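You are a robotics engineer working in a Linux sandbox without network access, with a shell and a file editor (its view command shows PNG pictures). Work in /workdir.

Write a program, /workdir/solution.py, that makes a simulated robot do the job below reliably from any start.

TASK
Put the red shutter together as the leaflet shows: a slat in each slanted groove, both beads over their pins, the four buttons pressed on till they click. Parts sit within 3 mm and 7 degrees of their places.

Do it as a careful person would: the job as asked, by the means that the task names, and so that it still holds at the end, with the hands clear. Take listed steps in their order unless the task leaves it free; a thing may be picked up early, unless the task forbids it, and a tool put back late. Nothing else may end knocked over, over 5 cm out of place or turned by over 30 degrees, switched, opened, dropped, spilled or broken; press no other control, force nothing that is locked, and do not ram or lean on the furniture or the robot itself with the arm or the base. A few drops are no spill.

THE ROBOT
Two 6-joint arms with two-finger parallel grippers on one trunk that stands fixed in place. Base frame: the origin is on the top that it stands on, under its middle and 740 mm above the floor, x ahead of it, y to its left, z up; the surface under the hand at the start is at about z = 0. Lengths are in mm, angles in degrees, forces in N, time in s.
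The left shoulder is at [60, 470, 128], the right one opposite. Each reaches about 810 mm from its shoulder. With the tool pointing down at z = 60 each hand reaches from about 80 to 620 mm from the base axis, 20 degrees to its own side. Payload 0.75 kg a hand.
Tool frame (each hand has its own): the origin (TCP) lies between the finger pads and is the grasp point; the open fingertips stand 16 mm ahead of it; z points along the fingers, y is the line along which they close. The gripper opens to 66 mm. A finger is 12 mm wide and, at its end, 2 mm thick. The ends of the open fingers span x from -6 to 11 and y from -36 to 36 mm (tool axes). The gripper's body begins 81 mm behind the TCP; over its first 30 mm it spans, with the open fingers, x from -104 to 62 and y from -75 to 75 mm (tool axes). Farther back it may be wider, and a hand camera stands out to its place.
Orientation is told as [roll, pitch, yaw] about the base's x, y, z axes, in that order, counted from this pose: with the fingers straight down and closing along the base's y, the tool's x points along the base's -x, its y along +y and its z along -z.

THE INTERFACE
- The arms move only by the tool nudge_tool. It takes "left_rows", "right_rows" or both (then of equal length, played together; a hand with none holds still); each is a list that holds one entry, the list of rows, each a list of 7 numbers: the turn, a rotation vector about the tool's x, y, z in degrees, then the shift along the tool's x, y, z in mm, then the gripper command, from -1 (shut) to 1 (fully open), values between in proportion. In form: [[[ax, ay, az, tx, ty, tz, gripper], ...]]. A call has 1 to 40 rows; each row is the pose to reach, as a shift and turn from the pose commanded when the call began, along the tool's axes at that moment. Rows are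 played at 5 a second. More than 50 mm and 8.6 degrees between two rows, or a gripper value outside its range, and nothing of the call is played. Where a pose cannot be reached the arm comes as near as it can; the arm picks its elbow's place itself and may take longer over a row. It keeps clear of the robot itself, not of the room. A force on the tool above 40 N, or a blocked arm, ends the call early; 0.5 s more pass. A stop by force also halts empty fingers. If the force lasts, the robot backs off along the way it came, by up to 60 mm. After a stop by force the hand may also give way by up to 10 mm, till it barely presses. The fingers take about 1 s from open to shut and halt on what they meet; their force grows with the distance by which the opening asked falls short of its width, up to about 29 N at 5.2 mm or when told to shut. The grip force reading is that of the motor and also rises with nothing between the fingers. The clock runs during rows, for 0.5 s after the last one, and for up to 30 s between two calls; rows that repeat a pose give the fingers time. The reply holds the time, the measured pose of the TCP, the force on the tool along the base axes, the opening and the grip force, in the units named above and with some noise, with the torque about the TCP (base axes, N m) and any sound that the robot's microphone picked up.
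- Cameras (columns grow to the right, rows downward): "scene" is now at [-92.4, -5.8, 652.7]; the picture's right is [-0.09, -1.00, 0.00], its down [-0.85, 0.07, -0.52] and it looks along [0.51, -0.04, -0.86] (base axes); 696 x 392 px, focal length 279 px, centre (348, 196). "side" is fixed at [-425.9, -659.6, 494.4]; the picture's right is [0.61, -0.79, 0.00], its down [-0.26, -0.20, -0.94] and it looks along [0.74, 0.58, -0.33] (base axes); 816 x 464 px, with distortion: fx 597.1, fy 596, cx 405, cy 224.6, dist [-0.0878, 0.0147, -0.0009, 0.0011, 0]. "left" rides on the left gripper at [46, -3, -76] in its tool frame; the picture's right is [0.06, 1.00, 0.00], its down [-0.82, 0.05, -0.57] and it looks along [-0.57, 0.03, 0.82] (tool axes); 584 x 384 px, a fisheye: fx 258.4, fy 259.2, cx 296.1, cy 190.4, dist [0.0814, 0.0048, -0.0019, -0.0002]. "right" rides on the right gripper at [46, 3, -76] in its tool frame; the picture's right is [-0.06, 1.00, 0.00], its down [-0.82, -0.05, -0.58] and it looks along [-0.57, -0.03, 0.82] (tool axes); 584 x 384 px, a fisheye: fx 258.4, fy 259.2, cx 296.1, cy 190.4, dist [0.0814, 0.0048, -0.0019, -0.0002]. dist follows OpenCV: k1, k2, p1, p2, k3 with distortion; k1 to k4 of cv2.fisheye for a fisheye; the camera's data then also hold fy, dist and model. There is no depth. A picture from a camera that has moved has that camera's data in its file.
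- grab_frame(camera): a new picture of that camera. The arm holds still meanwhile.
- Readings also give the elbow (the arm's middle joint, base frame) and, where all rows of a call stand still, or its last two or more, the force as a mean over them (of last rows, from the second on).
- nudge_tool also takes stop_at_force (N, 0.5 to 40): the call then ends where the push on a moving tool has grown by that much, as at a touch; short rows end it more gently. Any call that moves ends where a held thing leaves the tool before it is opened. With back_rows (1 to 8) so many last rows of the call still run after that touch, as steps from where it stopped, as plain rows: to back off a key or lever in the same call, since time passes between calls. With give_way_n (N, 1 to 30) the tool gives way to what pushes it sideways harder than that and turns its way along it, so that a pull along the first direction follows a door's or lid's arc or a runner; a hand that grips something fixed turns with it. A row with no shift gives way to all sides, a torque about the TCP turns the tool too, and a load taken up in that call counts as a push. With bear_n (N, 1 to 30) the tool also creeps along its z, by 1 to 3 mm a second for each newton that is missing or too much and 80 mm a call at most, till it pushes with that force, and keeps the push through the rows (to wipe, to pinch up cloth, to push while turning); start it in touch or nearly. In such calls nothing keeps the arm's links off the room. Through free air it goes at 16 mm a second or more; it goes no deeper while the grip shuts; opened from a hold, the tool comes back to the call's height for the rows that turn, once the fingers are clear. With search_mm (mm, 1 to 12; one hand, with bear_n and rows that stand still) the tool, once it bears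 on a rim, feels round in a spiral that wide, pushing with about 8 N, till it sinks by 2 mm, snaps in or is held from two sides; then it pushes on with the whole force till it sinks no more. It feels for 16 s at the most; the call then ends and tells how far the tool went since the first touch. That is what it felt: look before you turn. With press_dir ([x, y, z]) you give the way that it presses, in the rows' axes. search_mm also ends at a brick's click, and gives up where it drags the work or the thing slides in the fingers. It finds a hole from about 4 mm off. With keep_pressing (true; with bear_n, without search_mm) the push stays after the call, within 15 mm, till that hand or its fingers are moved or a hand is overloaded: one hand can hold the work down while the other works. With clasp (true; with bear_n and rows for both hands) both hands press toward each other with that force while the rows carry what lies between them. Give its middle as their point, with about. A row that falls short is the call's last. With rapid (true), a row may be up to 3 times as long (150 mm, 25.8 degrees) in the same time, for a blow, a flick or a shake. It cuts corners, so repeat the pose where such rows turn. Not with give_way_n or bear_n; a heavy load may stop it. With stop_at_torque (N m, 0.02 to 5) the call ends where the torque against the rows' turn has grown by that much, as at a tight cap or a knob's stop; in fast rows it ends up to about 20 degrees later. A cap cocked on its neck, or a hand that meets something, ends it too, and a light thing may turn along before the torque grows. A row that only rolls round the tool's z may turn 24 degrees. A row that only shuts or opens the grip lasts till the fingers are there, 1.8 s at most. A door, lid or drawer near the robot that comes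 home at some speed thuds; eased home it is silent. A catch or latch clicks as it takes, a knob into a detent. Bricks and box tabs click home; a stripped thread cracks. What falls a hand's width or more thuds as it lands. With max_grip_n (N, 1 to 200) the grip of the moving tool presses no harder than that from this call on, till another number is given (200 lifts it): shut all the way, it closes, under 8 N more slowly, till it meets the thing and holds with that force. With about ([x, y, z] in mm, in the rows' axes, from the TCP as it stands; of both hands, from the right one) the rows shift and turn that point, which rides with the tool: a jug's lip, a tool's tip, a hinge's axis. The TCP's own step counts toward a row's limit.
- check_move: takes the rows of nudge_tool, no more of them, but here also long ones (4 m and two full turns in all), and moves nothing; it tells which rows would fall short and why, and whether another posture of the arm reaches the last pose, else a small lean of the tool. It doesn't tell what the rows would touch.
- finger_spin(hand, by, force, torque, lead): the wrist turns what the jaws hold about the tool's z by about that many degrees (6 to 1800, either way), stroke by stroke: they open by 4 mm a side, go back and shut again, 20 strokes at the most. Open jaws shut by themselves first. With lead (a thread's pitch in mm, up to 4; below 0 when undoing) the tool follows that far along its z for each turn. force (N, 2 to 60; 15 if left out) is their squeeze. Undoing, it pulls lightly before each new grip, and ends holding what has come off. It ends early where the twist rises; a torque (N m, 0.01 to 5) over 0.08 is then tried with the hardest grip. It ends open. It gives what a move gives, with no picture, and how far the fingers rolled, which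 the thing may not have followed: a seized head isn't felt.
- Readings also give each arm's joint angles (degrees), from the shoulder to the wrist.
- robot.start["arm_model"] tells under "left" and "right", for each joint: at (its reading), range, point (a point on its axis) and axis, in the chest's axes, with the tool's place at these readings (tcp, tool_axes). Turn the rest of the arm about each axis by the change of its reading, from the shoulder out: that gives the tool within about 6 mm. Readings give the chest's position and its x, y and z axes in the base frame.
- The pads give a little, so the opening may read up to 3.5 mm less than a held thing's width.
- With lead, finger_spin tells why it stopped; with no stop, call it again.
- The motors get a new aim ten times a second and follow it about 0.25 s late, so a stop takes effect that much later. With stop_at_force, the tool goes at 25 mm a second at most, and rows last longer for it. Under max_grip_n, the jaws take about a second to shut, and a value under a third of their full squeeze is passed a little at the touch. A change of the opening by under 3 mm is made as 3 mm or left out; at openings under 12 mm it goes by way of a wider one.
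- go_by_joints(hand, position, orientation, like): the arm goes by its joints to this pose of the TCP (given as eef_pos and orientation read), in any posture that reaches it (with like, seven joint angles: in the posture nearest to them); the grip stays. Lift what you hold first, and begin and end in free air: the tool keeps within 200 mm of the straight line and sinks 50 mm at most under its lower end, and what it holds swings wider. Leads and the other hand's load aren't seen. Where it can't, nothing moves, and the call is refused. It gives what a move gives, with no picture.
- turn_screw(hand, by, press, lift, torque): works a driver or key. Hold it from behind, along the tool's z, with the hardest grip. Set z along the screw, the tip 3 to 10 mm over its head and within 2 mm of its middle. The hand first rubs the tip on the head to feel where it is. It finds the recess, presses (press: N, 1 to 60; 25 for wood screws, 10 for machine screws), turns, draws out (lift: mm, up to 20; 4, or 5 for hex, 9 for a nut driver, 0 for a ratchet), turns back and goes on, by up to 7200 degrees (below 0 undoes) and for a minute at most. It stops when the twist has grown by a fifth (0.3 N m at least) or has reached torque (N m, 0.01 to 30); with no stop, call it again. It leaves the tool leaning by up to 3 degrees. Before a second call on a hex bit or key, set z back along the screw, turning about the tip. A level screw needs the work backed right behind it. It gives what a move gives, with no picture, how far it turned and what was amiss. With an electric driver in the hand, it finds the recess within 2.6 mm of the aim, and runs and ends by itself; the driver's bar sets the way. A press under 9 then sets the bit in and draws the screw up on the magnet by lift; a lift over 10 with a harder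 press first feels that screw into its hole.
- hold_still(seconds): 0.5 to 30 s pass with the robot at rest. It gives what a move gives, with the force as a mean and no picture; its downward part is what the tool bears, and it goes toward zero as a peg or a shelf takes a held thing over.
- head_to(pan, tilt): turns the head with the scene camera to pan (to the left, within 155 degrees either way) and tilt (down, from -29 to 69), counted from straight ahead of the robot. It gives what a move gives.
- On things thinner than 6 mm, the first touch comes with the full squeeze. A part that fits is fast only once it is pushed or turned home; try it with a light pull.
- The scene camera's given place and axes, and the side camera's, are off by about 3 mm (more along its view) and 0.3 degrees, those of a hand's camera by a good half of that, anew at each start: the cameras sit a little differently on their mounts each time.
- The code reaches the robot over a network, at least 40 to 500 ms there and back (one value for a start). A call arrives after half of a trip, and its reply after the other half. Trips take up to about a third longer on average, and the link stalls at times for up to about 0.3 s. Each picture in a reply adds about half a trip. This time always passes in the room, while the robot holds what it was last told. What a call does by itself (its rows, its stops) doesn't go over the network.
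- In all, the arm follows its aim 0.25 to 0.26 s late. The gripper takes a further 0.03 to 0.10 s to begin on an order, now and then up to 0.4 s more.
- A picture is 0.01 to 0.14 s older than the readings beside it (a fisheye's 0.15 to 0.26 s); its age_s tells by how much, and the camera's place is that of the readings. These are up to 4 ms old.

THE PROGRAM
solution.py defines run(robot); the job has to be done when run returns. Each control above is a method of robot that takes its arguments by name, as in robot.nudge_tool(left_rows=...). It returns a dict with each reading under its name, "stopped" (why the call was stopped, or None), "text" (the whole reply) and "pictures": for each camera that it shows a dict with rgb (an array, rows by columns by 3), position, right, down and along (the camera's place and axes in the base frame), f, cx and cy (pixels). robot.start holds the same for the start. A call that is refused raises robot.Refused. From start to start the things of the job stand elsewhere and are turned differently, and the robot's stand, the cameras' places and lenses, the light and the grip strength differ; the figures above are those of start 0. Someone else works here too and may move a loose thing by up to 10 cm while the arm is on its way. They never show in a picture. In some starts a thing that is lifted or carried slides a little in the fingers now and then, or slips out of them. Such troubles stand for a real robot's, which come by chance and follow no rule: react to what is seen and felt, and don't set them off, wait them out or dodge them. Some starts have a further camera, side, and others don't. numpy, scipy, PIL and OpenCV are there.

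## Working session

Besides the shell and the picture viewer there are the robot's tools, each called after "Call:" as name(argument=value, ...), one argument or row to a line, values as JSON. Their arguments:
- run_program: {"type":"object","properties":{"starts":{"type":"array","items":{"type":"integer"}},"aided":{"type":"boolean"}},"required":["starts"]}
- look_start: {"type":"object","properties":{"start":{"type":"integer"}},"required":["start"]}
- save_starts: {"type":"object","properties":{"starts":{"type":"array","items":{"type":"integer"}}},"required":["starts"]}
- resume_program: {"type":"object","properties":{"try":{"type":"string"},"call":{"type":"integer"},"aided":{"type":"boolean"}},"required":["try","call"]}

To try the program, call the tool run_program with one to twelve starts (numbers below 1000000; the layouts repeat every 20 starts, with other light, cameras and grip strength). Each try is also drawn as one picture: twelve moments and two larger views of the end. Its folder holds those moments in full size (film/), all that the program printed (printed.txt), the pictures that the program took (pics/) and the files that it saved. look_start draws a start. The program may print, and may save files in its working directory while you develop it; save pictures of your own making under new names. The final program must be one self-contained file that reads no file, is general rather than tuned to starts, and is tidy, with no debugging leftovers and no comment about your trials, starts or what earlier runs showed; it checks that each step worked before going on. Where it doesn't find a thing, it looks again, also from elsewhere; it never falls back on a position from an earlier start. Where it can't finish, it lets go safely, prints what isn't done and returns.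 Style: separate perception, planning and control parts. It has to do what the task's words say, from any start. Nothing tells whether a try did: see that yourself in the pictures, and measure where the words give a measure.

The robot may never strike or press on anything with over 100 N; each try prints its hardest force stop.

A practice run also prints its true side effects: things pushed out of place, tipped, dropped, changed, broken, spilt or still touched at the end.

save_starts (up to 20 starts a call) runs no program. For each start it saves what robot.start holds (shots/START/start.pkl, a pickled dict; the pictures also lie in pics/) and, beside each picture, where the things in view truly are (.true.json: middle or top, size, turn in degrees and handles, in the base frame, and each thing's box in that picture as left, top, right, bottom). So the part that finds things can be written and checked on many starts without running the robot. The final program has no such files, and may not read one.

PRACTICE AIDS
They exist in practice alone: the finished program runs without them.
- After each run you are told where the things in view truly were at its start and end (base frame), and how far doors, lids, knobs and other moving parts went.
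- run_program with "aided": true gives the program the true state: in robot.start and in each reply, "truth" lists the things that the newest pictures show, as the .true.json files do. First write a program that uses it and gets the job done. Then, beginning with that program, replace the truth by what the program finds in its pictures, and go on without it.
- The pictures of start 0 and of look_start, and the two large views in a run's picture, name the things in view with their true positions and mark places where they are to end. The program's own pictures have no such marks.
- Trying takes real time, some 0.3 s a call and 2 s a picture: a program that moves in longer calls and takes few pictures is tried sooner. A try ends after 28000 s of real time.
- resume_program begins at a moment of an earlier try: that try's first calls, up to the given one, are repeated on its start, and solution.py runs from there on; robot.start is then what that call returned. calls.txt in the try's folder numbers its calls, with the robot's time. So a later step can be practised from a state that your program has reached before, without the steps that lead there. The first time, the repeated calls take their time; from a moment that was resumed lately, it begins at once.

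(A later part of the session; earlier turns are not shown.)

```bash
cd /workdir && cat src/00_head.py src/a_geometry.py src/b_parts.py src/c_vision.py
```

```text
import copy
import functools
import itertools

import cv2
import numpy as np
from scipy.spatial.transform import Rotation
from scipy.stats import qmc

# ============================== geometry ==============================

X, Y, Z = np.eye(3)
DOWN = np.diag([-1.0, 1.0, -1.0])       # tool axes with the fingers straight down


def pose(position=(0, 0, 0), turn=(0, 0, 0)):
    """4 x 4 transform from a shift and a rotation vector in degrees."""
    out = np.eye(4)
    out[:3, :3] = cv2.Rodrigues(np.radians(np.asarray(turn, float)))[0]
    out[:3, 3] = position
    return out


def turned(vector):
    return pose(turn=vector)


def from_axes(rotation, position):
    out = np.eye(4)
    u, _, v = np.linalg.svd(np.asarray(rotation, float))
    out[:3, :3], out[:3, 3] = u @ v, position
    return out


def tool_pose(position, angles=(0, 0, 0)):
    """Tool pose from a position and [roll, pitch, yaw] as the robot tells them."""
    return from_axes(Rotation.from_euler("xyz", angles, degrees=True).as_matrix() @ DOWN, position)


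def inv(t):
    out = np.eye(4)
    out[:3, :3] = t[:3, :3].T
    out[:3, 3] = -t[:3, :3].T @ t[:3, 3]
    return out


def apply(t, points):
    return np.asarray(points, float) @ t[:3, :3].T + t[:3, 3]


def turn_of(t):
    return Rotation.from_matrix(t[:3, :3]).as_rotvec(degrees=True)


def gap(a, b):
    """Shift and turn that lead from pose a to pose b, along the axes that both are given in."""
    return np.r_[b[:3, 3] - a[:3, 3], turn_of(b @ inv(a))]


def nudged(t, step):
    """Pose t after the shift and turn that gap() tells."""
    out = turned(step[3:]) @ t
    out[:3, 3] = t[:3, 3] + step[:3]
    return out


def steps_between(a, b, most_shift, most_turn):
    """Evenly spaced poses that lead from a to b, the last of them b."""
    way = gap(a, b)
    count = int(np.ceil(max(norm(way[:3]) / most_shift, norm(way[3:]) / most_turn, 1e-6)))
    return [nudged(a, way * i / count) for i in range(1, count + 1)]


def shifted(t, shift):
    return pose(shift) @ t


def lifted(place, by):
    return place @ pose((0, 0, by))


def unit(v):
    v = np.asarray(v, float)
    return v / np.maximum(np.linalg.norm(v, axis=-1, keepdims=True), 1e-9)


def norm(v):
    return float(np.linalg.norm(v))


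def heading(t):
    return float(np.degrees(np.arctan2(t[1, 0], t[0, 0])))


def box_distance(local, half):
    over = np.abs(local) - half
    return np.linalg.norm(np.maximum(over, 0), axis=-1) + np.minimum(over.max(-1), 0)


class Box:
    """A block: the pose of its middle and its size."""

    def __init__(self, place, size):
        self.place, self.half = place, np.asarray(size, float) / 2

    @staticmethod
    def between(low, high):
        low, high = np.minimum(low, high), np.maximum(low, high)
        return Box(pose((low + high) / 2), high - low)

    def moved(self, t):
        return Box(t @ self.place, 2 * self.half)

    def grown(self, by):
        return Box(self.place, 2 * (self.half + by))

    def distance(self, points):
        return box_distance(apply(inv(self.place), points), self.half)

    def surface(self, spacing):
        steps = [np.linspace(-1, 1, 1 + int(np.ceil(2 * h / spacing))) for h in self.half]
        grid = np.stack(np.meshgrid(*steps), -1).reshape(-1, 3)
        return apply(self.place, grid[np.abs(grid).max(1) == 1] * self.half)

    def hides(self, points, eye):
        """Whether the block lies between each point and the eye."""
        back = inv(self.place)
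        start = apply(back, points)
        way = apply(back, eye) - start
        way = np.where(np.abs(way) < 1e-9, 1e-9, way)
        a, b = (-self.half - start) / way, (self.half - start) / way
        enter, leave = np.minimum(a, b).max(-1), np.maximum(a, b).min(-1)
        return (enter < leave) & (leave > 0) & (enter < 1)



# ============================== the kit ==============================
# Frame axes: origin on the table under its middle, y along it and away from the heart, z up.
# A part's axes: origin in its middle, x along it, z up as it is to be taken.

FRAME_TOP, FRAME_FOOT = 51.0, 9.0
SLANT = 30.0
MOUTHS = -119.4 + 33.0 * np.arange(9)
SLAT = np.array([158.0, 7.0, 36.0])
BEAD = np.array([350.0, 27.0, 9.0])
BUTTON = np.array([18.0, 18.0, 16.0])
STILE, PIN_SPAN, PIN_TOP = 86.5, 130.0, 70.0
COMB_FLOOR, REST_TOP = 6.0, 12.0
GROOVE_DEPTH = 21.8                     # down the slant, from a groove's mouth to the middle of its slat

SIZES = {"slat": SLAT, "bead": BEAD, "button": BUTTON}
COUNTS = {"slat": 9, "bead": 2, "button": 4}

GROOVES = [pose((0, y, FRAME_TOP), (SLANT, 0, 0)) @ pose((0, 0, -GROOVE_DEPTH)) for y in MOUTHS]
BEAD_SEATS = [pose((s * STILE, 0, FRAME_TOP + BEAD[2] / 2), (0, 0, 90)) for s in (1, -1)]
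BUTTON_SEATS = [pose((s * STILE, t * PIN_SPAN, FRAME_TOP + BEAD[2] + BUTTON[2] / 2)) for s in (1, -1) for t in (-1, 1)]

SEATS = {"slat": GROOVES, "bead": BEAD_SEATS, "button": BUTTON_SEATS}

FRAME_BLOCKS = [Box.between((70 * s, -200, FRAME_FOOT), (100 * s, 200, FRAME_TOP)) for s in (1, -1)] + [
    Box.between((-70, -200, FRAME_FOOT), (70, -135.5, FRAME_TOP)),
    Box.between((-70, 180.4, FRAME_FOOT), (70, 200, FRAME_TOP))]
PINS = [Box(pose((*seat[:2, 3], (FRAME_TOP + PIN_TOP) / 2)), (6, 6, PIN_TOP - FRAME_TOP)) for seat in BUTTON_SEATS]
JIG = [block for s in (1, -1) for block in (Box.between((-113, 166 * s, 0), (113, 200 * s, 27)),
                                            Box.between((-32, 200 * s, 0), (32, 213 * s, 27)))]
STANDS = {"slat": [Box.between((-62, -22, -24), (62, 22, -4))],       # what a part waits on, in its own axes
          "bead": [Box.between((80 * s, -28, -16), (94 * s, 28, -4.5)) for s in (1, -1)], "button": []}
LEAFLET = Box(pose((193, 0, 135), (0, 29, 0)), (6, 414, 310))       # it stands somewhere along y

# ============================== perception ==============================

GAMMA = 1.5


class View:
    """A picture with its camera's lens and the place that the robot gives for it."""

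    def __init__(self, picture):
        self.rgb = cv2.GaussianBlur(np.asarray(picture["rgb"], np.float32) ** GAMMA, (0, 0), 0.6) ** (1 / GAMMA)
        self.size = np.array(self.rgb.shape[1::-1])
        self.focal = np.array([picture["f"], picture.get("fy", picture["f"])], float)
        self.centre = np.array([picture["cx"], picture["cy"]], float) - 0.5
        self.fisheye = picture.get("model") == "fisheye"
        self.k = np.r_[picture.get("dist", []), np.zeros(4)][:4]
        axes = np.array([picture["right"], picture["down"], picture["along"]], float).T
        self.place = from_axes(axes, picture["position"])
        self.fingers_in_front = True        # whether black means a finger that hides things

    def bend(self, t):
        t2, k = t * t, self.k
        return 1 + t2 * (k[0] + t2 * (k[1] + t2 * (k[2] + t2 * k[3])))

    def pixels(self, points):
        """Where points, given in the camera's axes, show."""
        if self.fisheye:
            off = np.hypot(points[..., 0], points[..., 1]) + 1e-9
            angle = np.minimum(np.arctan2(off, points[..., 2]), 1.6)
            scale = angle * self.bend(angle) / off
        else:
            scale = 1 / np.maximum(points[..., 2], 1e-3)
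        return points[..., :2] * scale[..., None] * self.focal + self.centre

    def rays(self, pixels):
        flat = (np.asarray(pixels, float) - self.centre) / self.focal
        off = np.linalg.norm(flat, axis=-1, keepdims=True) + 1e-9
        angle = off if self.fisheye else np.arctan(off)
        for _ in range(10 if self.fisheye else 0):
            angle = off / self.bend(angle)
        return np.concatenate([flat / off * np.sin(angle), np.cos(angle)], -1)

    def on_level(self, pixels, height, place):
        """The points at that height which show at these pixels, with the camera at place."""
        way = self.rays(pixels) @ place[:3, :3].T
        return place[:3, 3] + way * ((height - place[2, 3]) / np.minimum(way[..., 2:], -1e-3))

    def shows(self, pixels, margin=4):
        inside = ((pixels > margin) & (pixels < self.size - 1 - margin)).all(-1)
        if self.fisheye:
            inside &= np.linalg.norm(pixels - self.centre, axis=-1) < 0.5 * self.size[0] - margin
        return inside

    def colours(self, pixels):
        flat = pixels.reshape(-1, pixels.shape[-2], 2).astype(np.float32)
        out = cv2.remap(self.rgb, flat, None, cv2.INTER_LINEAR, borderMode=cv2.BORDER_REPLICATE)
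        return out.reshape(pixels.shape[:-1] + (3,))


def ramp(value, low, high):
    return np.clip((value - low) / (high - low), 0, 1)


def red(c):
    return ramp((c[..., 0] - 2 * c[..., 1] + c[..., 2]) / (c[..., 0] + 40), 0.08, 0.2) * ramp(c[..., 0], 35, 55) \
        * ramp(c[..., 0] - c[..., 2], 15, 35)


def green(c):
    return ramp((2 * c[..., 1] - c[..., 0] - c[..., 2]) / (c[..., 1] + 30), 0.07, 0.14) \
        * ramp(c[..., 1] - c[..., 0], 0, 8)


def pale(c):
    top = c.max(-1)
    return (1 - ramp((top - c.min(-1)) / (top + 10), 0.3, 0.42)) * ramp(top, 70, 100) * (1 - green(c))


def black(c):
    tint = np.maximum(1.6 * (c[..., 0] - c[..., 1]), 4 * (c[..., 1] - np.maximum(c[..., 0], c[..., 2])))
    return 1 - ramp(np.maximum(c.max(-1), tint + 15), 55, 75)


def edge(a, b, first, second, smooth=False):
    """Sample points along a straight edge, each with its direction and the normals of its two faces."""
    a, b = np.asarray(a, float), np.asarray(b, float)
    trim = min(1.5 / norm(b - a), 0.3)
    return [(a + t * (b - a), unit(b - a), unit(first), unit(second), np.full(3, smooth))
            for t in np.linspace(trim, 1 - trim, max(4, int(norm(b - a) / 4)))]


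def rim(middle, radius, count, first, second, smooth=False):
    """Sample points round a level circle between two faces, whose normals rise by these angles from outward."""
    outs = [np.array([np.cos(a), np.sin(a), 0]) for a in np.arange(count) * 2 * np.pi / count]
    normal = lambda out, rise: out * np.cos(np.radians(rise)) + Z * np.sin(np.radians(rise))
    return [(middle + radius * out, np.cross(Z, out), normal(out, first), normal(out, second), np.full(3, smooth)) for out in outs]


class Shape:
    """A solid's edges, its paint, and the blocks of it that may hide an edge."""

    def __init__(self, edges, paint, solids=()):
        self.points, self.along, self.first, self.second, smooth = np.concatenate(edges).transpose(1, 0, 2)
        self.edge = np.repeat(np.arange(len(edges)), [len(samples) for samples in edges])
        self.smooth, self.paint, self.solids = smooth[:, 0] > 0, paint, list(solids)

    def visible(self, view, seen, blockers):
        """Edge points in view, for the pose `seen` in the camera's axes: index, pixel, outward normal, crease."""
        eye = inv(seen)[:3, 3]
        sight = unit(eye - self.points)
        one, two = (sight * self.first).sum(1), (sight * self.second).sum(1)
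        pixels = view.pixels(apply(seen, self.points))
        keep = np.where(self.smooth, one * two < 0, np.maximum(one, two) > 0.1) & view.shows(pixels)
        lifted = self.points + 0.3 * (self.first + self.second)
        for box in self.solids + [b.moved(inv(seen)) for b in blockers]:
            keep[keep] = ~box.hides(lifted[keep], eye)
        index = np.flatnonzero(keep)
        own = np.where(((one > 0.1) | (one > two))[index, None], self.first[index], self.second[index])
        other = self.first[index] + self.second[index] - own
        inward = own * (own * other).sum(1, keepdims=True) - other
        tangent = unit(view.pixels(apply(seen, self.points[index] + 0.2 * self.along[index])) - pixels[index])
        normal = tangent[:, ::-1] * [1, -1]
        side = view.pixels(apply(seen, self.points[index] + 0.2 * inward)) - pixels[index]
        normal *= -np.sign((side * normal).sum(1, keepdims=True))
        return index, pixels[index], normal, np.minimum(one, two)[index] > 0


def find_edges(view, pixels, normals, crease, paint, reach):
    """Searches along each normal for where the paint ends: offset in pixels, found, hidden by a finger."""
    steps = np.arange(-reach - 2.5, reach + 2.6, 0.5)
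    strip = view.colours(pixels[:, None] + normals[:, None] * steps[:, None])
    inner = (strip[:, 0:-10] + strip[:, 1:-9] + strip[:, 2:-8]) / 3
    outer = (strip[:, 8:-2] + strip[:, 9:-1] + strip[:, 10:]) / 3
    change = inner - outer
    light = strip ** GAMMA
    slope = ((light[:, 4:-6] - light[:, 6:-4]) * unit(change)).sum(-1)
    offsets = steps[5:-5]
    score = np.minimum(np.linalg.norm(change, axis=-1), 90) * paint(inner) * (1 - black(outer) * view.fingers_in_front)
    score *= np.where(crease[:, None], change.sum(-1) > 0, 1)
    if reach > 6:
        score *= np.where(crease[:, None], 1, 1 - 0.6 * paint(outer))
    score *= 1 - 0.5 * (offsets / reach) ** 2
    peak = (slope[:, 1:-1] >= slope[:, :-2]) & (slope[:, 1:-1] > slope[:, 2:])
    best = (score[:, 1:-1] * peak).argmax(1) + 1
    row = np.arange(len(best))
    before, at, after = slope[row, best - 1], slope[row, best], slope[row, best + 1]
    fine = 0.25 * (before - after) / np.minimum(before - 2 * at + after, -1e-6)
    found = (score[row, best] > 16) & peak[row, best - 1]
    middle = len(offsets) // 2
    hidden = np.maximum(black(inner[:, middle]), black(outer[:, middle])) * view.fingers_in_front > 0.5
    return offsets[best] + np.clip(fine, -0.3, 0.3), found, hidden


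class Fit:
    """A pose in the camera's axes, with how well the picture bears it out."""

    def __init__(self, seen, count, share, covariance):
        self.seen, self.count, self.share, self.covariance = seen, count, share, covariance


def fit_shape(view, shape, seen, spread, reaches=(8, 5, 3, 2), pivot=None, blockers=()):
    """Moves the shape from the pose `seen` till its edges lie on the picture's.

    spread holds the uncertainty of that pose: three shifts and three turns in the axes `pivot`."""
    pivot = np.eye(4) if pivot is None else pivot
    local, state, weight = inv(pivot) @ seen, np.zeros(6), 1 / np.asarray(spread, float) ** 2
    placed = lambda s: pivot @ pose(s[:3], s[3:]) @ local
    for reach in reaches:
        index, pixels, normals, crease = shape.visible(view, placed(state), blockers)
        if len(index) < 6:
            return Fit(seen, 0, 0.0, np.diag(1 / weight))
        offsets, found, hidden = find_edges(view, pixels, normals, crease, shape.paint, reach)
        points, normals = shape.points[index[found]], normals[found]
        marks = pixels[found] + normals * offsets[found, None]
        misfit = lambda s: ((view.pixels(apply(placed(s), points)) - marks) * normals).sum(1)
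        for scale in (reach / 2, reach / 4, reach / 5):
            errors = misfit(state)
            slopes = np.stack([(misfit(state + 0.01 * d) - errors) / 0.01 for d in np.eye(6)], 1)
            trust = 1 / (1 + (errors / scale) ** 2) ** 2 / (0.5 * reach) ** 2
            information = slopes.T @ (slopes * trust[:, None]) + np.diag(weight)
            state = state - np.linalg.solve(information, slopes.T @ (errors * trust) + weight * state)
    matched = index[found][np.abs(misfit(state)) < 0.8]
    hits, tests = (np.bincount(shape.edge[i], minlength=shape.edge[-1] + 1) for i in (matched, index[found | ~hidden]))
    votes = np.minimum(tests, 6)
    share = (votes * hits / np.maximum(tests, 1)).sum() / max(votes.sum(), 1)
    return Fit(placed(state), len(matched), share, np.linalg.inv(information))
```

```bash
cd /workdir && cat src/d_shapes.py src/d_x_search.py src/d_y_bench.py
```

```text
def frame_shape():
    top, foot, edges = FRAME_TOP, FRAME_FOOT, []
    outer, inner, deep, first, last = 99.65, 70.27, 80.18, -135.5, 180.4
    for s in (1, -1):
        edges += [((outer * s, -200, top), (outer * s, 200, top), Z, s * X),
                  ((outer * s, -165, foot), (outer * s, 165, foot), -Z, s * X),
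                  ((-outer, 199.7 * s, top), (outer, 199.7 * s, top), Z, s * Y),
                  ((inner * s, first, foot), (inner * s, 160, foot), -Z, -s * X)]
        corners = np.r_[first, np.c_[MOUTHS - 6.5, MOUTHS + 6.5].ravel(), last]
        edges += [((inner * s, a, top), (inner * s, b, top), Z, -s * X) for a, b in corners.reshape(-1, 2)]
        for y in MOUTHS:
            edges += [((inner * s, y - 6.5, top), (deep * s, y - 6.5, top), Z, Y + Z),
                      ((inner * s, y + 6.5, top), (deep * s, y + 6.5, top), Z, -Y),
                      ((deep * s, y - 6.5, top), (deep * s, y + 6.5, top), Z, -s * X)]
    edges += [((-inner, first, top), (inner, first, top), Z, Y), ((-inner, last, top), (inner, last, top), Z, -Y),
              ((-inner, first, foot), (inner, first, foot), -Z, Y)]
    return Shape([edge(*e) for e in edges], red, FRAME_BLOCKS)


def top_edges(size):
    half = np.asarray(size) / 2
    return [edge((Z + out - along) * half, (Z + out + along) * half, Z, out) for out, along in ((X, Y), (-X, Y), (Y, X), (-Y, X))]


FRAME_SHAPE = frame_shape()
SLAT_SHAPE = Shape(top_edges(SLAT), pale)
BEAD_SHAPE = Shape(top_edges(BEAD - [0.5, 0.5, 0]) + [rim(X * s * PIN_SPAN + Z * 4.5, 3.6, 32, 90, 180) for s in (1, -1)], red)
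CAP_SHAPE = Shape([rim(Z * 6.3, 8.0, 36, 80, 9)], pale)
BUTTON_SHAPE = Shape([rim(Z * 6.3, 8.0, 48, 80, 12, True) + rim(Z * 2.5, 8.8, 48, 12, 0, True), rim(-Z * 8, 8.5, 48, 0, -90, True)], pale)
SHAPES = {"slat": [SLAT_SHAPE], "bead": [BEAD_SHAPE], "button": [BUTTON_SHAPE, CAP_SHAPE]}

class Plan:
    """A picture redrawn as seen from straight above, for one height: a square of the table."""

    def __init__(self, view, middle, side, height, step, ignored=()):
        self.middle, self.step, self.height = np.asarray(middle, float)[:2], step, height
        self.count = int(side / step) // 2 * 2 + 1
        spread = (np.arange(self.count) - self.count // 2) * step
        x, y = np.meshgrid(self.middle[0] + spread, self.middle[1] + spread)
        self.points = np.stack([x, y, np.full_like(x, height)], -1)
        local = apply(inv(view.place), self.points)
        pixels = view.pixels(local)
        self.rgb = view.colours(pixels)
        self.known = (view.shows(pixels, 1) & (local[..., 2] > 0)) * (1 - black(self.rgb))
        floor = view.place[:3, 3] + (self.points - view.place[:3, 3]) * view.place[2, 3] / (view.place[2, 3] - height)
        for block in ignored:
            self.known[block.hides(floor, view.place[:3, 3])] = 0

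    def turned(self, image, yaw):
        turn = cv2.getRotationMatrix2D((self.count // 2,) * 2, float(yaw), 1)
        return cv2.warpAffine(np.float32(image), turn, (self.count, self.count))

    def place(self, row, column, yaw):
        offset = (np.array([column, row]) - self.count // 2) * self.step
        return pose((*self.middle, self.height), (0, 0, yaw)) @ pose((*offset, 0))

    def mean(self, image, length, width, ahead=0.0, aside=0.0):
        """At each place, the mean over a strip that lies ahead of it and aside."""
        size = tuple(int(max(1, round(s / self.step)) // 2 * 2 + 1) for s in (length, width))
        shift = (-int(round(aside / self.step)), -int(round(ahead / self.step)))
        return np.roll(cv2.blur(image, size, borderType=cv2.BORDER_CONSTANT), shift, (0, 1))

    def bars(self, value, length, width, margin, least, yaws=range(-90, 90, 3)):
        """Bars of this size within which the value is higher than all round: their poses, best first."""
        found = []
        for yaw in yaws:
            known, image = self.turned(self.known, yaw), self.turned(value * self.known, yaw)
            strip = lambda *s: (self.mean(image, *s) + 1e-4) / (self.mean(known, *s) + 1e-2)
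            thirds = [strip(length / 3, 0.6 * width, a * length / 3) for a in (-1, 0, 1)]
            inside = (np.minimum.reduce(thirds) + sum(thirds) / 3) / 2
            sides = np.maximum(*[strip(length, 4, 0, s * (width / 2 + margin)) for s in (1, -1)])
            ends = sum(strip(12, 0.6 * width, s * (length / 2 + 8)) for s in (1, -1)) / 2
            score = inside - 0.75 * sides - 0.25 * ends
            peaks = (score > least) & (score >= cv2.dilate(score, np.ones((7, 15))))
            found += [(score[r, c], self.place(r, c, yaw)) for r, c in np.argwhere(peaks)]
        kept = []
        for score, place in sorted(found, key=lambda item: -item[0]):
            apart = [np.abs(apply(inv(other), place[:3, 3])) for _, other in kept]
            if all(a[0] > 0.8 * length or a[1] > width / 2 + 12 for a in apart):
                kept.append((score, place))
        return kept

    def dots(self, value, least):
        """Round spots of a button's size within which the value is higher than all round, best first."""
        reach = int(22 / self.step)
        radius = np.hypot(*np.mgrid[-reach:reach + 1, -reach:reach + 1]) * self.step
        over = lambda image, mask: cv2.filter2D(np.float32(image), -1, np.float32(mask / mask.sum()))
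        ring = (radius > 16) & (radius < 21)
        score = over(value * self.known, radius < 9) - over(value * self.known, ring) / (over(self.known, ring) + 1e-3)
        plain = over(np.maximum(green(self.rgb), red(self.rgb)) * self.known, ring) > 0.55 * over(self.known, ring) + 0.1
        peaks = (score > least) & (score >= cv2.dilate(score, np.uint8(radius < 15))) & plain
        return sorted(((score[r, c], self.place(r, c, 0)) for r, c in np.argwhere(peaks)), key=lambda item: -item[0])


def whiteness(rgb):
    return np.log(np.clip(rgb.min(-1), 60, None) / 60) * (1 - red(rgb))


def spot_frame(view):
    """The frame's rough pose: the best place for a red ring with a broad end."""
    plan, best = Plan(view, (330, 0), 1000, FRAME_TOP, 4), (0, None)
    for yaw in range(-21, 22, 3):
        paint = plan.turned(red(plan.rgb), yaw)
        ring = [plan.mean(paint, 24, 390, s * 85, 0) for s in (1, -1)]
        ring += [plan.mean(paint, 140, 56, 0, -168), plan.mean(paint, 140, 14, 0, 190)]
        around = [plan.mean(paint, 12, 390, 110, 0), plan.mean(paint, 70, 280, -30, 22)]
        around += [plan.mean(paint, 190, 16, 0, s * 212) for s in (1, -1)]
        score = (sum(ring) - sum(around)) / 4
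        row, column = np.unravel_index(score.argmax(), score.shape)
        if score[row, column] > best[0]:
            best = (score[row, column], shifted(plan.place(row, column, yaw), -Z * FRAME_TOP))
    return best


def spot_leaflet(view, frame):
    """The leaflet, which stands behind the frame: a block round the best place for a pale sheet."""
    shifts, half = np.arange(-500, 501, 5.0), int(LEAFLET.half[1] / 5)
    y, z = np.meshgrid(shifts, np.linspace(-70, 145, 30))
    pixels = view.pixels(apply(inv(view.place) @ frame @ LEAFLET.place, np.stack([0 * y, y, z], -1)))
    shown = view.shows(pixels)
    profile = (pale(view.colours(pixels)) * shown).sum(0) / (shown.sum(0) + 1)
    window = np.r_[-np.ones(8), np.ones(8), np.full(2 * half - 15, 0.3), np.ones(8), -np.ones(8)]
    shift = shifts[np.convolve(profile, window, "same").argmax()]
    return Box(frame @ shifted(LEAFLET.place, Y * shift), 2 * LEAFLET.half + Y * 20)

CONVINCING, LIKELY = 0.8, 0.7        # shares of a shape's edges that a picture bears out


def fit_in(view, shape, place, spread, reaches, blockers=(), pivot=None, tries=1):
    """Fits a shape from a guess in the base frame, and from other starts round it till one is convincing.

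    The spread counts along the axes of the pivot, or else of the guess."""
    back = inv(view.place)
    pivot, blockers = back @ (place if pivot is None else pivot), [block.moved(back) for block in blockers]
    best = fit_shape(view, shape, back @ place, spread, reaches, pivot, blockers)
    for i, start in enumerate(qmc.Halton(6, scramble=False).random(tries)[1:]):
        if best.share >= CONVINCING:
            break
        step = (2 * start - 1) * np.asarray(spread) * (1.5 + 2.5 * i / tries)
        fit = fit_shape(view, shape, pivot @ pose(step[:3], step[3:]) @ inv(pivot) @ back @ place, spread, reaches, pivot, blockers)
        if fit.share * min(fit.count, 30) > best.share * min(best.count, 30):
            best = fit
    best.place = view.place @ best.seen
    return best


def best_along(view, shape, fit, step, spread, blockers=(), pivot=None):
    """For a shape that looks much the same a step or two along: the fit that matches most."""
    fits = [fit_in(view, shape, fit.place @ pose(step * count), spread, (6, 4, 3, 2), blockers, pivot) for count in (0, -1, 1, -2, 2)]
    return max(fits, key=lambda fit: fit.count)


def fit_part(view, shapes, place, spread, blockers=(), pivot=None, tries=30):
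    """The best fit of one of a part's shapes, or None if the picture bears none out."""
    fits = [fit_in(view, shape, place, spread, (14, 10, 7, 5, 3, 2), blockers, pivot, tries) for shape in shapes]
    return max((fit for fit in fits if fit.share > LIKELY and fit.count >= 15), key=lambda fit: fit.share, default=None)


class Part:
    """A part: its kind, where it was last seen, the seat that it is meant for, and whether it is in."""

    def __init__(self, kind, place):
        self.kind, self.place, self.seat, self.seated = kind, place, None, False

    def block(self):
        return Box(self.place, SIZES[self.kind])


class Bench:
    """What is known of the things on the table, and how pictures keep that up to date."""

    def __init__(self, view, arms):
        self.arms, self.parts, self.stands = arms, [], []
        self.feet, self.post = robot_feet([arm.chain for arm in arms]), rod(Z * 90, view.place[:3, 3], 50)
        self.frame = self.leaflet = self.calibration = None

    def find_frame(self, view):
        score, rough = spot_frame(view)
        if score < 0.5:
            return False
        fit = fit_in(view, FRAME_SHAPE, rough, [6, 6, 3, 0.4, 0.4, 2], (5, 3, 2))
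        if fit.share < 0.5:
            return False
        self.frame = pose((*fit.place[:2, 3], 0), (0, 0, heading(fit.place)))
        self.leaflet = spot_leaflet(view, self.frame)
        self.calibration = Calibration(self.arms, self.frame)
        return True

    def resting(self, without=()):
        return [p for p in self.parts if p not in without and all(p is not arm.part for arm in self.arms)]

    def loose(self, kind):
        return [p for p in self.resting() if p.kind == kind and not p.seated]

    def free_seats(self, kind):
        return [seat for seat in SEATS[kind] if not any(p.seated and p.seat is seat for p in self.parts)]

    def forget(self, part, near):
        """Gives up what is known of a part, and of loose ones like it that may have been moved with it."""
        close = lambda place: norm(place[:2, 3] - near[:2]) < 150
        self.parts = [p for p in self.parts if p is not part and not (p in self.loose(part.kind) and close(p.place))]
        self.stands = [(kind, block) for kind, block in self.stands if kind != part.kind or not close(block.place)]

    def lacking(self, kind):
        return COUNTS[kind] - sum(part.kind == kind for part in self.parts)

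    def frame_blocks(self, grown=0.0):
        return [block.moved(self.frame).grown(grown) for block in FRAME_BLOCKS]

    def obstacles(self, without=()):
        fixed = self.feet + [self.post, self.leaflet] + [block.moved(self.frame) for block in PINS + JIG + FRAME_BLOCKS]
        return fixed + [block for _, block in self.stands] + [p.block() for p in self.resting(without)]

    def blockers(self, arm, view, without=None):
        """What may hide an edge from this hand's camera."""
        out = [p.block().grown(0.8) for p in self.resting([without])]
        if arm.part and arm.part is not without:
            out.append(Box(view.tool @ arm.held, SIZES[arm.part.kind]).grown(2))
        return out

    def see_frame(self, arm, view):
        """The frame's pose as this picture has it, or else as it is known; the calibration learns from it."""
        if not self.free_seats("bead"):
            return self.frame
        blockers = self.blockers(arm, view)
        if self.calibration.count(arm) < 4:
            fit = fit_in(view, FRAME_SHAPE, self.frame, [5, 5, 5, 3, 3, 3], (30, 22, 15, 10, 6, 4, 3, 2), blockers, view.place, 20)
            fit = best_along(view, FRAME_SHAPE, fit, Y * (MOUTHS[1] - MOUTHS[0]), [5, 5, 5, 3, 3, 3], blockers, view.place)
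        else:
            fit = fit_in(view, FRAME_SHAPE, self.frame, [1.5, 1.5, 1.5, 0.4, 0.4, 0.4], (8, 5, 3, 2), blockers, view.place, 12)
        if fit.share < LIKELY or fit.count < 60:
            return self.frame
        self.calibration.learn_frame(arm, view.joints, fit)
        arm.locate(view)
        self.frame = self.calibration.frame()
        return view.place @ fit.seen

    def see_loose(self, arm, view, part):
        """Finds a part near where it was last seen."""
        spread = [6, 6, 0.1, 0.1, 0.1, 0.1] if part.kind == "button" else [5, 5, 0.4, 0.5, 0.2, 2]
        fit = fit_part(view, SHAPES[part.kind], part.place, spread, self.blockers(arm, view, part) + self.frame_blocks())
        if fit:
            part.place = fit.place
        return bool(fit)

    def see_held(self, arm, view):
        """Finds how the part sits in the fingers."""
        kind, place = arm.part.kind, view.tool @ arm.held
        spread = [2, 1, 0.2, 0.1, 0.5, 0.1] if kind == "button" else [3, 1.5, 3, 0.2, 2.5, 0.5]
        fit = fit_part(view, SHAPES[kind][:1], place, spread, pivot=view.tool, tries=40)
        if fit and kind == "bead":
            fit = best_along(view, BEAD_SHAPE, fit, X * 3, spread, pivot=view.tool)
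        if fit:
            if kind == "slat":
                self.calibration.learn_grip(arm, fit.seen)
            arm.held = arm.chain.mount @ fit.seen
        return bool(fit)

    def see_standing(self, arm, view, height):
        """The same for a button whose middle is known to be at this height."""
        place = view.tool @ arm.held
        eye, way = view.place[:3, 3], place[:3, 3] - view.place[:3, 3]
        place[:3, 3] = eye + way * (height - eye[2]) / way[2]
        fit = fit_part(view, [BUTTON_SHAPE], place, [2, 2, 0.05, 0.1, 0.1, 0.1])
        if fit:
            arm.held = arm.chain.mount @ fit.seen
        return bool(fit)

    @staticmethod
    def see_offered(view, place):
        """The pose of a slat that the other hand holds out at about this place."""
        view.fingers_in_front = False
        fit = fit_part(view, SHAPES["slat"], place, [2, 2, 2, 0.5, 0.5, 0.5])
        return fit.place if fit else place

    def see_seated(self, arm, view, part):
        """The part's pose in the axes of the seat that it should be in, or None."""
        target = self.see_frame(arm, view) @ part.seat
        fit = fit_part(view, SHAPES[part.kind], target, [1, 1, 4, 1, 1, 0.3], self.blockers(arm, view, part) + self.frame_blocks(-1)[2:])
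        return fit and inv(target) @ fit.place

    def spot(self, view, kind, middle, side, step):
        """Rough poses, best first, of what looks like a loose part in a square of the table."""
        ignored = [self.leaflet, Box.between((-104, -204, 0), (104, 204, PIN_TOP)).moved(self.frame)] + self.feet
        if kind == "slat":
            plan = Plan(view, middle, side, COMB_FLOOR + SLAT[2], step, ignored)
            found = plan.bars(whiteness(plan.rgb), SLAT[0], SLAT[1], 5, 0.22)
        elif kind == "bead":
            plan = Plan(view, middle, side, REST_TOP + BEAD[2], step, ignored)
            found = plan.bars(red(plan.rgb), BEAD[0], BEAD[1], 11, 0.6)
        else:
            plan = Plan(view, middle, side, 10, step, ignored + [p.block().grown(5) for p in self.loose("slat")])
            found = [(score, shifted(place, Z * (BUTTON[2] - 10))) for score, place in plan.dots(whiteness(plan.rgb), 0.3)]
        return [Part(kind, lifted(place, -SIZES[kind][2] / 2)) for _, place in found]

    def is_new(self, part):
        return all(p.block().distance(part.place[:3, 3]) > 8 for p in self.resting())

    def hints(self, view, kind):
        """What the scene camera takes for loose parts that are not known yet."""
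        fit = fit_in(view, FRAME_SHAPE, self.frame, [4, 4, 4, 0.4, 0.4, 0.4], (5, 3, 2),
                     [p.block() for p in self.resting() if p.seated], view.place)
        if fit.share > 0.5:
            view.place = self.frame @ inv(fit.seen)
        found = self.spot(view, kind, (250, 0), 1200, 3 if kind == "bead" else 2)
        return [part for part in found if -150 < part.place[0, 3] < 700 and abs(part.place[1, 3]) < 590]

    def find(self, arm, view, kind, near):
        """Adds the parts of this kind that a hand's picture shows near a place."""
        for part in self.spot(view, kind, near, 640 if kind == "bead" else 460, 1.5)[:10]:
            if self.lacking(kind) and self.is_new(part) and self.see_loose(arm, view, part) and self.is_new(part):
                self.parts.append(part)
                self.stands += [(kind, block.moved(part.place)) for block in STANDS[kind]]
```

```bash
cd /workdir && cat src/e_kinematics.py src/f_planning.py src/f_z_plans.py
```

```text
# ============================== planning ==============================

JOINTS = [0, 1, 3, 4, 5, 6]                 # the readings hold a seventh joint that never moves


class Chain:
    """Forward and inverse kinematics of one arm, in the base frame."""

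    def __init__(self, model, chest, mount):
        self.home = np.array(model["at"])[JOINTS]
        self.limits = np.array(model["range"])[JOINTS]
        self.axes = unit(np.array(model["axis"])[JOINTS]) @ chest[:3, :3].T
        self.points = apply(chest, np.array(model["point"])[JOINTS])
        self.tool = chest @ from_axes(np.array(model["tool_axes"]).T, model["tcp"])
        self.shoulder, elbow, wrist = self.points[[1, 2, 4]]
        self.upper, self.fore, self.hand = norm(elbow - self.shoulder), norm(wrist - elbow), norm(self.tool[:3, 3] - wrist)
        self.home_fold = self.fold(wrist)
        self.offsets, self.stand, self.mount, self.as_read = np.zeros(6), np.eye(4), mount, self

    def corrected(self, errors):
        """This arm with errors in its joints' zeros, its camera's seat and its stand."""
        out = copy.copy(self)
        out.offsets, out.mount = errors[:6], self.mount @ pose(errors[6:9], errors[9:12])
        out.stand = pose(self.shoulder + errors[12:15], errors[15:18]) @ pose(-self.shoulder)
        return out

    def frames(self, q):
        """The tool's pose, and each joint's axis and a point on it."""
        t, axes, points = self.stand, np.empty((6, 3)), np.empty((6, 3))
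        for j, angle in enumerate(q + self.offsets - self.home):
            axes[j], points[j] = t[:3, :3] @ self.axes[j], apply(t, self.points[j])
            step = turned(self.axes[j] * angle)
            step[:3, 3] = self.points[j] - step[:3, :3] @ self.points[j]
            t = t @ step
        return t @ self.tool, axes, points

    def forward(self, q):
        return self.frames(q)[0]

    def jacobian(self, q):
        tool, axes, points = self.frames(q)
        return tool, np.vstack([np.radians(np.cross(axes, tool[:3, 3] - points)).T, axes.T])

    def fold(self, wrist):
        """Bearing, lean of the upper arm and bend of the elbow that bring the wrist to this point."""
        way = wrist - self.shoulder
        span = np.clip(norm(way), 30, self.upper + self.fore - 0.1)
        lean = np.arccos(way[2] / norm(way)) - np.arccos((self.upper ** 2 + span ** 2 - self.fore ** 2) / (2 * self.upper * span))
        bend = np.arccos((span ** 2 - self.upper ** 2 - self.fore ** 2) / (2 * self.upper * self.fore))
        return np.degrees([np.arctan2(way[1], way[0]) * np.sign(self.axes[0, 2]), lean, bend])

    def posture(self, target):
        """Joint angles for this pose, with the elbow up and the wrist bent forward; or None."""
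        wrist = apply(inv(self.stand) @ target, -Z * self.hand)
        if norm(wrist - self.shoulder) > self.upper + self.fore - 1:
            return None
        q = np.r_[self.home[:3] + self.fold(wrist) - self.home_fold, 0, 0, 0]
        straight, axes, _ = self.frames(q - self.offsets)
        signs = np.sign([axes[3] @ straight[:3, 2], axes[4] @ straight[:3, 1], axes[5] @ straight[:3, 2]])
        turn = Rotation.from_matrix(straight[:3, :3].T @ target[:3, :3] @ turned((0, 1e-3, 0))[:3, :3])
        q[3:] = turn.as_euler("ZYZ", degrees=True) * signs
        if q[4] < 0:
            q[3:] = q[3] + 180, -q[4], q[5] + 180
        return self.solve(target, (q - self.offsets + 180) % 360 - 180)

    def solve(self, target, q):
        """Joint angles near q that give this pose, or None."""
        q, scale = np.array(q, float), np.array([1, 1, 1, 4, 4, 4.0])
        for _ in range(25):
            tool, jacobian = self.jacobian(q)
            error = gap(tool, target) * scale
            if norm(error) < 0.01:
                return q
            jacobian = jacobian * scale[:, None]
            step = np.linalg.solve(jacobian.T @ jacobian + 0.02 * np.eye(6), jacobian.T @ error)
            q += step * min(1, 15 / np.abs(step).max())
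        return None

    def ease(self, q):
        """Degrees to the nearest joint limit, stretched elbow or straight wrist."""
        return min((q - self.limits[:, 0]).min(), (self.limits[:, 1] - q).min(),
                   q[2] - self.home[2] + self.home_fold[2] - 12, q[4] - 12)

    def loads(self, q):
        """Roughly the torque of the arm's weight about each joint, in N m."""
        tool, axes, points = self.frames(q)
        masses = [(1, 0.8, 0.3 * points[1] + 0.7 * points[2]), (2, 0.6, 0.5 * (points[2] + points[4])),
                  (4, 0.9, 0.5 * (points[4] + tool[:3, 3]))]
        out = np.zeros(6)
        for last, mass, place in masses:
            arms = np.cross(place - points[:last + 1], -Z * mass * 9.81e-3)
            out[:last + 1] += (arms * axes[:last + 1]).sum(1)
        return out


class Calibration:
    """How the arms truly stand against their readings, and where the frame is: learnt from the hands' pictures."""

    ARM_SPREAD = [2.5] * 6 + [1.5, 1.5, 2, 0.2, 0.2, 0.2] + [1.2, 1.2, 1.2, 0.2, 0.2, 0.01]
    SPREAD = np.array(ARM_SPREAD * 2 + [5, 5, 0.4, 0.03, 0.03, 0.5])
    FLOOR = np.diag([0.35] * 3 + [0.07] * 3) ** 2

    def __init__(self, arms, frame):
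        self.arms, self.first_frame = arms, frame
        self.values, self.sightings = np.zeros(len(self.SPREAD)), []

    def chain(self, arm, values):
        return arm.model.corrected(values[18 * self.arms.index(arm):][:18])

    def frame(self, values=None):
        return nudged(self.first_frame, (self.values if values is None else values)[-6:])

    def count(self, arm):
        return sum(sighting[0] is arm for sighting in self.sightings)

    def learn_grip(self, arm, seen):
        """A gripped part, seen at this pose from the camera, lies midway between the fingers."""
        self.learn(arm, lambda values: (self.chain(arm, values).mount @ seen)[1:2, 3] / 0.3)

    def learn_frame(self, arm, joints, fit):
        weight = np.linalg.inv(np.linalg.cholesky(fit.covariance + self.FLOOR))

        def misfit(values):
            chain = self.chain(arm, values)
            off = inv(chain.forward(joints) @ chain.mount) @ self.frame(values) @ inv(fit.seen)
            return weight @ np.r_[off[:3, 3], turn_of(off)]

        self.learn(arm, misfit)

    def learn(self, arm, misfit):
        self.sightings.append([arm, misfit, None])
        young = self.count(arm) < 5
        for _ in range(3):
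            information, pull = np.diag(self.SPREAD ** -2), self.values / self.SPREAD ** 2
            for sighting in self.sightings:
                errors = sighting[1](self.values)
                fresh = young and sighting[0] is arm
                if fresh or sighting[2] is None:
                    steps = 0.01 * np.eye(len(self.values))
                    sighting[2] = np.stack([sighting[1](self.values + step) - errors for step in steps], 1) / 0.01
                trust = 1 if fresh else 1 / (1 + errors @ errors / 60)
                information = information + trust * sighting[2].T @ sighting[2]
                pull = pull + trust * sighting[2].T @ errors
            self.values = self.values - np.linalg.solve(information, pull)
        for each in self.arms:
            each.chain = self.chain(each, self.values)


class Blocked(Exception):
    """A step cannot be done from here."""


class GiveUp(Exception):
    """The job cannot be finished."""


def rod(a, b, width):
    along = unit(b - a)
    across = unit(np.cross(along, X if abs(along[2]) > 0.9 else Z))
    return Box(from_axes(np.array([along, across, np.cross(along, across)]).T, (a + b) / 2), (norm(b - a), width, width))


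HAND_BODY = [Box.between((-27, -76, -97), (27, 76, -68)),        # the fingers' rail, in the tool's axes
             Box.between((27, -9, -92), (62, 9, -68)),           # the camera
             Box.between((-104, -24, -142), (-27, 24, -90)),     # the bracket across from it
             Box.between((-40, -34, -230), (32, 34, -97))]       # the wrist


def finger_slices(opening, marks):
    """The fingers are wedges: for each, blocks between these distances from its tip."""
    return [Box.between((-4 - 0.42 * min(far, 58), s * opening / 2, 16 - near),
                        (8 + 0.48 * min(far, 58), s * (opening / 2 + min(2 + 0.43 * far, 25)), 16 - far))
            for s in (1, -1) for near, far in marks]


@functools.lru_cache(maxsize=None)
def hand_points(opening):
    slices = finger_slices(opening, [(s, s) for s in (0, 5, 10, 15, 21, 28, 36, 46, 58, 72)])
    return np.vstack([block.surface(16) for block in HAND_BODY + slices])


def arm_blocks(chain, q, opening):
    tool, _, points = chain.frames(q)
    hand = HAND_BODY + finger_slices(opening, ((0, 8), (8, 20), (20, 38), (38, 84)))
    return [rod(points[1], points[2], 90), rod(points[2], points[4], 70)] + [block.moved(tool) for block in hand]


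def pillar(foot, width, height):
    return [Box(pose(foot + Z * height / 2, (0, 0, yaw)), (width, 0.42 * width, height)) for yaw in (0, 45, 90, 135)]


def robot_feet(chains):
    """What the camera post and the arms stand on."""
    blocks = pillar(np.zeros(3), 104, 55) + [Box.between((-40, -40, 55), (40, 40, 115))]
    for chain in chains:
        foot = chain.shoulder * [1, 1, 0]
        blocks += pillar(foot, 204, 10) + pillar(foot, 132, 82) + pillar(foot, 110, 170)
        blocks.append(Box.between(foot + (-200, -55, 0), foot + (-60, 55, 62)))
    return blocks


class Space:
    """The room as one arm has to mind it, with this opening and this load (a block in the tool's axes)."""

    def __init__(self, chain, blocks, opening, load=None):
        self.chain = chain
        self.points = hand_points(round(opening))
        self.load = np.empty((0, 3)) if load is None else load.surface(12)
        self.back = np.array([inv(block.place) for block in blocks])
        self.half = np.array([block.half for block in blocks])

    def room(self, points, most=45.0):
        """How far these points are from the nearest block."""
        middle = points.mean(0)
        reach = np.linalg.norm(points - middle, axis=1).max() + most
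        near = box_distance(self.back[:, :3, :3] @ middle + self.back[:, :3, 3], self.half) < reach
        local = points @ self.back[near, :3, :3].transpose(0, 2, 1) + self.back[near, None, :3, 3]
        return box_distance(local, self.half[near, None]).min(initial=most)

    def clearance(self, q, with_load=True):
        tool, _, joints = self.chain.frames(q)
        points = apply(tool, np.vstack([self.points, self.load]) if with_load else self.points)
        forearm = joints[2] + np.linspace(0, 1, 9)[:, None] * (joints[4] - joints[2])
        upper = rod(joints[1], joints[2], 80)
        least = min(points[:, 2].min(), self.room(points), self.room(forearm, 77) - 32, upper.distance(points).min())
        return min(least, self.leeway(q)) if norm(tool[:3, 3] - self.chain.shoulder) < 300 else least

    def leeway(self, q):
        """How far the hand is from the ring round the arm's foot that the robot keeps it out of."""
        x, y, z = (apply(self.chain.as_read.forward(q), hand_points(66)) - self.chain.shoulder * [1, 1, 0]).T
        return box_distance(np.c_[np.hypot(x, y), z - 63], np.array([115, 25])).min()

    def allows(self, tool, clearance, ease=4.0, with_load=True):
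        """The posture for this pose if it is easy and clear enough, else None."""
        q = self.chain.posture(tool)
        return q if q is not None and self.chain.ease(q) >= ease and self.clearance(q, with_load) >= clearance else None

    def line(self, q, target):
        """Postures along the straight way from q to a pose, or None."""
        path = [q]
        for tool in steps_between(self.chain.forward(q), target, 14, 3):
            q = self.chain.solve(tool, q)
            if q is None or self.chain.ease(q) < min(1, self.chain.ease(path[0]) - 1) or np.abs(q - path[-1]).max() > 20:
                return None
            path.append(q)
        return path

    @staticmethod
    def swing(a, b):
        return list(np.linspace(a, b, 2 + int(np.abs(b - a).max() / 2)))

    def is_clear(self, path, margin=16.0):
        """Whether the path keeps the margin, or near its ends at least as much room as they have."""
        places = np.array([self.chain.forward(q)[:3, 3] for q in path])
        ends = [self.clearance(path[i]) - 1.5 + 0.2 * np.maximum(np.linalg.norm(places - places[i], axis=1) - 25, 0)
                for i in (0, -1)]
        needed = np.minimum(margin, np.minimum(*ends))
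        return all(self.clearance(q) >= least for q, least in zip(path, needed))

    def exits(self, q):
        """Ways out of a posture into freer air: none, or upward and toward the shoulder."""
        yield [q]
        tool = self.chain.forward(q)
        inward = unit((self.chain.shoulder - tool[:3, 3]) * [1, 1, 0])
        for up, back in ((35, 0), (70, 0), (35, 50), (70, 60), (130, 30), (130, 120), (200, 100), (60, -80), (150, -100)):
            path = self.line(q, shifted(tool, Z * up + inward * back))
            if path and self.is_clear(path):
                yield path

    def route(self, q, goal, by_way_of):
        """A clear path between two postures."""
        direct = self.line(q, self.chain.forward(goal))
        if direct and np.abs(direct[-1] - goal).max() < 5 and self.is_clear(direct):
            return direct
        pairs = sorted(((a, b[::-1]) for b in list(self.exits(goal)) for a in list(self.exits(q))),
                       key=lambda pair: len(pair[0]) + len(pair[1]))
        for middle in [[]] + [[posture] for posture in by_way_of]:
            for out, into in pairs:
                stops = [out[-1]] + middle + [into[0]]
                across = [p for a, b in zip(stops, stops[1:]) for p in self.swing(a, b)]
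                if self.is_clear(across):
                    return out + across + into
        raise Blocked("no clear way for the arm")


OPENINGS = {"slat": 24.0, "bead": 35.0, "button": 34.0}       # the fingers as they come down on a part
RELEASES = {"slat": 14.0, "bead": 35.0, "button": 28.0}       # and as they let it go
LEANS = {"slat": (0, 10, 20), "bead": (0, 12), "button": (0, 14, 28, -14, -28, -40)}
LOOK_FROM, WIDE = 50.0, 66.0


def hold(kind, lean):
    """A part's pose in the tool's axes: fingers across its y, leaning so that they point toward its +x."""
    tips = {"slat": (-34, 0, -2), "bead": (-94, 0, -3.2), "button": (0.1 * lean, 0, -5.2 + 0.1 * abs(lean))}[kind]
    return inv(pose(tips, (0, -lean, 0)) @ tool_pose((0, 0, 0)) @ pose((-2, 0, -16)))


def backed(tool, by=LOOK_FROM):
    return tool @ pose((0, 0, -by))


class Way:
    """How an arm holds a part at one place: the turn of the part's axes about their z, and the fingers' lean."""

    def __init__(self, arm, spin, lean, merit):
        self.arm, self.spin, self.lean, self.merit = arm, turned((0, 0, spin)), lean, merit


class Planner:
    """Chooses arms, grips and paths."""

    def __init__(self, bench):
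        self.bench, self.failed = bench, []         # failed: the tool's poses in grips that came to nothing

    def other(self, arm):
        return self.bench.arms[arm is self.bench.arms[0]]

    def space(self, arm, opening=None, without=(), alone=False):
        other, blocks = self.other(arm), self.bench.obstacles(without)
        if not alone:
            blocks += arm_blocks(other.chain, other.joints(), other.gap())
        load = Box(arm.held, SIZES[arm.part.kind]) if arm.part else None
        return Space(arm.chain, blocks, arm.gap() if opening is None else opening, load)

    @staticmethod
    def rest(arm, ahead=210, out=0, height=230):
        x, y, _ = arm.chain.shoulder
        return arm.chain.posture(tool_pose((x + ahead, y + np.sign(y) * out, height)))

    def viewpoint(self, point, across):
        """An arm and a posture from which its camera sees this point, with the fingers' line near that direction."""
        arms = sorted(self.bench.arms, key=lambda arm: norm(arm.chain.shoulder - point))
        spaces = [self.space(arm, WIDE, alone=True) for arm in arms]
        for lean, distance in ((0, 190), (18, 190), (0, 140), (35, 170), (50, 150)):
            for arm, space in zip(arms, spaces):
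                options = []
                for bearing, spin in itertools.product(range(0, 360 if lean else 1, 45), range(0, 360, 30)):
                    tool = pose(point, lean * turned((0, 0, bearing))[:3, 0]) @ tool_pose((0, 0, 0), (0, 0, spin)) @ pose((30, 0, -distance))
                    q = space.allows(tool, 25, 8)
                    if q is not None:
                        options.append((100 * abs(tool[:3, 1] @ across) - abs(q[5]) / 10, q))
                if options:
                    return arm, max(options, key=lambda option: option[0])[1]
        raise Blocked("no arm can look there")

    @staticmethod
    def merit(space, tools, least, ease):
        """How comfortable the worst of these poses is; None if one is out of reach or too tight."""
        worst = np.inf
        for tool in tools:
            q = space.chain.posture(tool)
            if q is None or space.chain.ease(q) < ease:
                return None
            clearance = space.clearance(q, with_load=False)
            if clearance < least:
                return None
            worst = min(worst, min(space.chain.ease(q), 20) + 3 * min(clearance, 4) - abs(q[5]) / 30)
        return worst

    def ways(self, arm, kind, place, opening, heights=None, without=(), grip=None):
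        """The best way for each lean in which this arm can hold a part at this place, or for a given grip.

        The hand has to get there from these heights, or else along its fingers."""
        space, best = self.space(arm, opening, without, alone=True), {}
        grips = {lean: hold(kind, lean) for lean in LEANS[kind]} if grip is None else {0: grip}
        for (lean, held), spin in itertools.product(grips.items(), range(0, 360, 20 if kind == "button" else 180)):
            tool = place @ turned((0, 0, spin)) @ inv(held)
            if any(norm(gap(tool, other)) < 12 for other in self.failed):
                continue
            tools = [shifted(tool, place[:3, 2] * h) for h in heights] if heights else [tool, backed(tool)]
            merit = self.merit(space, tools, -4 if kind == "bead" else 0, 6 if grip is None else 2)
            if merit is not None and (lean not in best or merit - abs(lean) / 4 > best[lean].merit):
                best[lean] = Way(arm, spin, lean, merit - abs(lean) / 4)
        return sorted(best.values(), key=lambda way: -way.merit)

    def takes(self, part):
        return [way for arm in self.bench.arms for way in self.ways(arm, part.kind, part.place, OPENINGS[part.kind], without=[part])]

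    def puts(self, arm, kind, seat, grip=None):
        heights = {"slat": (24, 58), "bead": (3, 35), "button": (0, 30)}[kind]
        return self.ways(arm, kind, self.bench.frame @ seat, RELEASES[kind], heights, grip=grip)

    def options(self, parts, seats):
        """For each part and seat, the best take and put: in one grip if that can be."""
        puts, table = [[way for arm in self.bench.arms for way in self.puts(arm, parts[0].kind, seat)] for seat in seats], {}
        for part in parts:
            takes = self.takes(part)
            for index, ends in enumerate(puts):
                pairs = [(a.merit + b.merit - (0 if (a.arm, a.lean) == (b.arm, b.lean) else 100), a, b) for a in takes for b in ends]
                if pairs:
                    table[part, index] = max(pairs, key=lambda pair: pair[0])
        return table

    def choose(self, kind, seats):
        """The part, its seat and the way to take it, for the next step."""
        parts = self.bench.loose(kind)
        table = self.options(parts, seats)
        if not table:
            raise Blocked(f"no {kind} is in reach")
        best = (-np.inf, None)
        for order in itertools.permutations(parts + [None] * (len(seats) - len(parts)), len(seats)):
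            pairs = [pair for pair in zip(order, range(len(seats))) if pair in table]
            total = sum(table[pair][0] + 1000 for pair in pairs)
            if pairs and total > best[0]:
                best = (total, pairs[0])
        part, index = best[1]
        return part, seats[index], table[part, index][1]

    def free_spot(self, arm, seat=None):
        """A pose on the bare table where the arm can set its part down; if a seat is given, one grip has to reach both."""
        kind = arm.part.kind
        space, here = self.space(arm, alone=True), arm.place()[:3, 3]
        ends = [] if seat is None else [(way.arm, way.lean) for each in self.bench.arms for way in self.puts(each, kind, seat)]
        places = [pose((x, y, SIZES[kind][2] / 2), (0, 0, yaw)) for x in range(60, 461, 40) for y in range(-400, 401, 40)
                  for yaw in ((0,) if kind == "button" else (0, 90))]
        rooms = [space.room(Box(place, SIZES[kind]).surface(12), 50) for place in places]
        for room, place in sorted(zip(rooms, places), key=lambda spot: norm(spot[1][:3, 3] - here) - 12 * spot[0]):
            ways = room > 8 and self.ways(arm, kind, place, OPENINGS[kind], (6, LOOK_FROM), grip=arm.held)
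            if ways and (seat is None or any((way.arm, way.lean) in ends for way in self.takes(Part(kind, place)))):
                return place @ ways[0].spin
        raise Blocked(f"no room to set the {kind} down")

    def meeting(self, giver, taker, given, taken):
        """Where the giver is to show its part so that the taker can grip it; given and taken are its poses in their tools."""
        spaces, options = [self.space(arm, alone=True) for arm in (giver, taker)], []
        side = np.sign(giver.chain.shoulder[1])
        for x, z, spin in itertools.product((260, 320, 380), (210, 250, 300), range(0, 360, 30)):
            place = pose((x, 0, z), (-90 * side, 0, 0)) @ turned((0, 0, spin))
            tools = [place @ inv(given), place @ inv(taken), backed(place @ inv(taken))]
            postures = [arm.chain.posture(tool) for arm, tool in zip((giver, taker, taker), tools)]
            if all(q is not None and giver.chain.ease(q) > 15 for q in postures):
                twist = max(np.abs(q[[3, 5]]).max() for q in postures)
                options.append((z + 2 * twist, place, postures))
        for _, place, postures in sorted(options, key=lambda option: option[0]):
            if all(space.clearance(q) > 30 for space, q in zip(spaces + spaces[1:], postures)):
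                return place
        raise Blocked("no place to pass the part from hand to hand")
```

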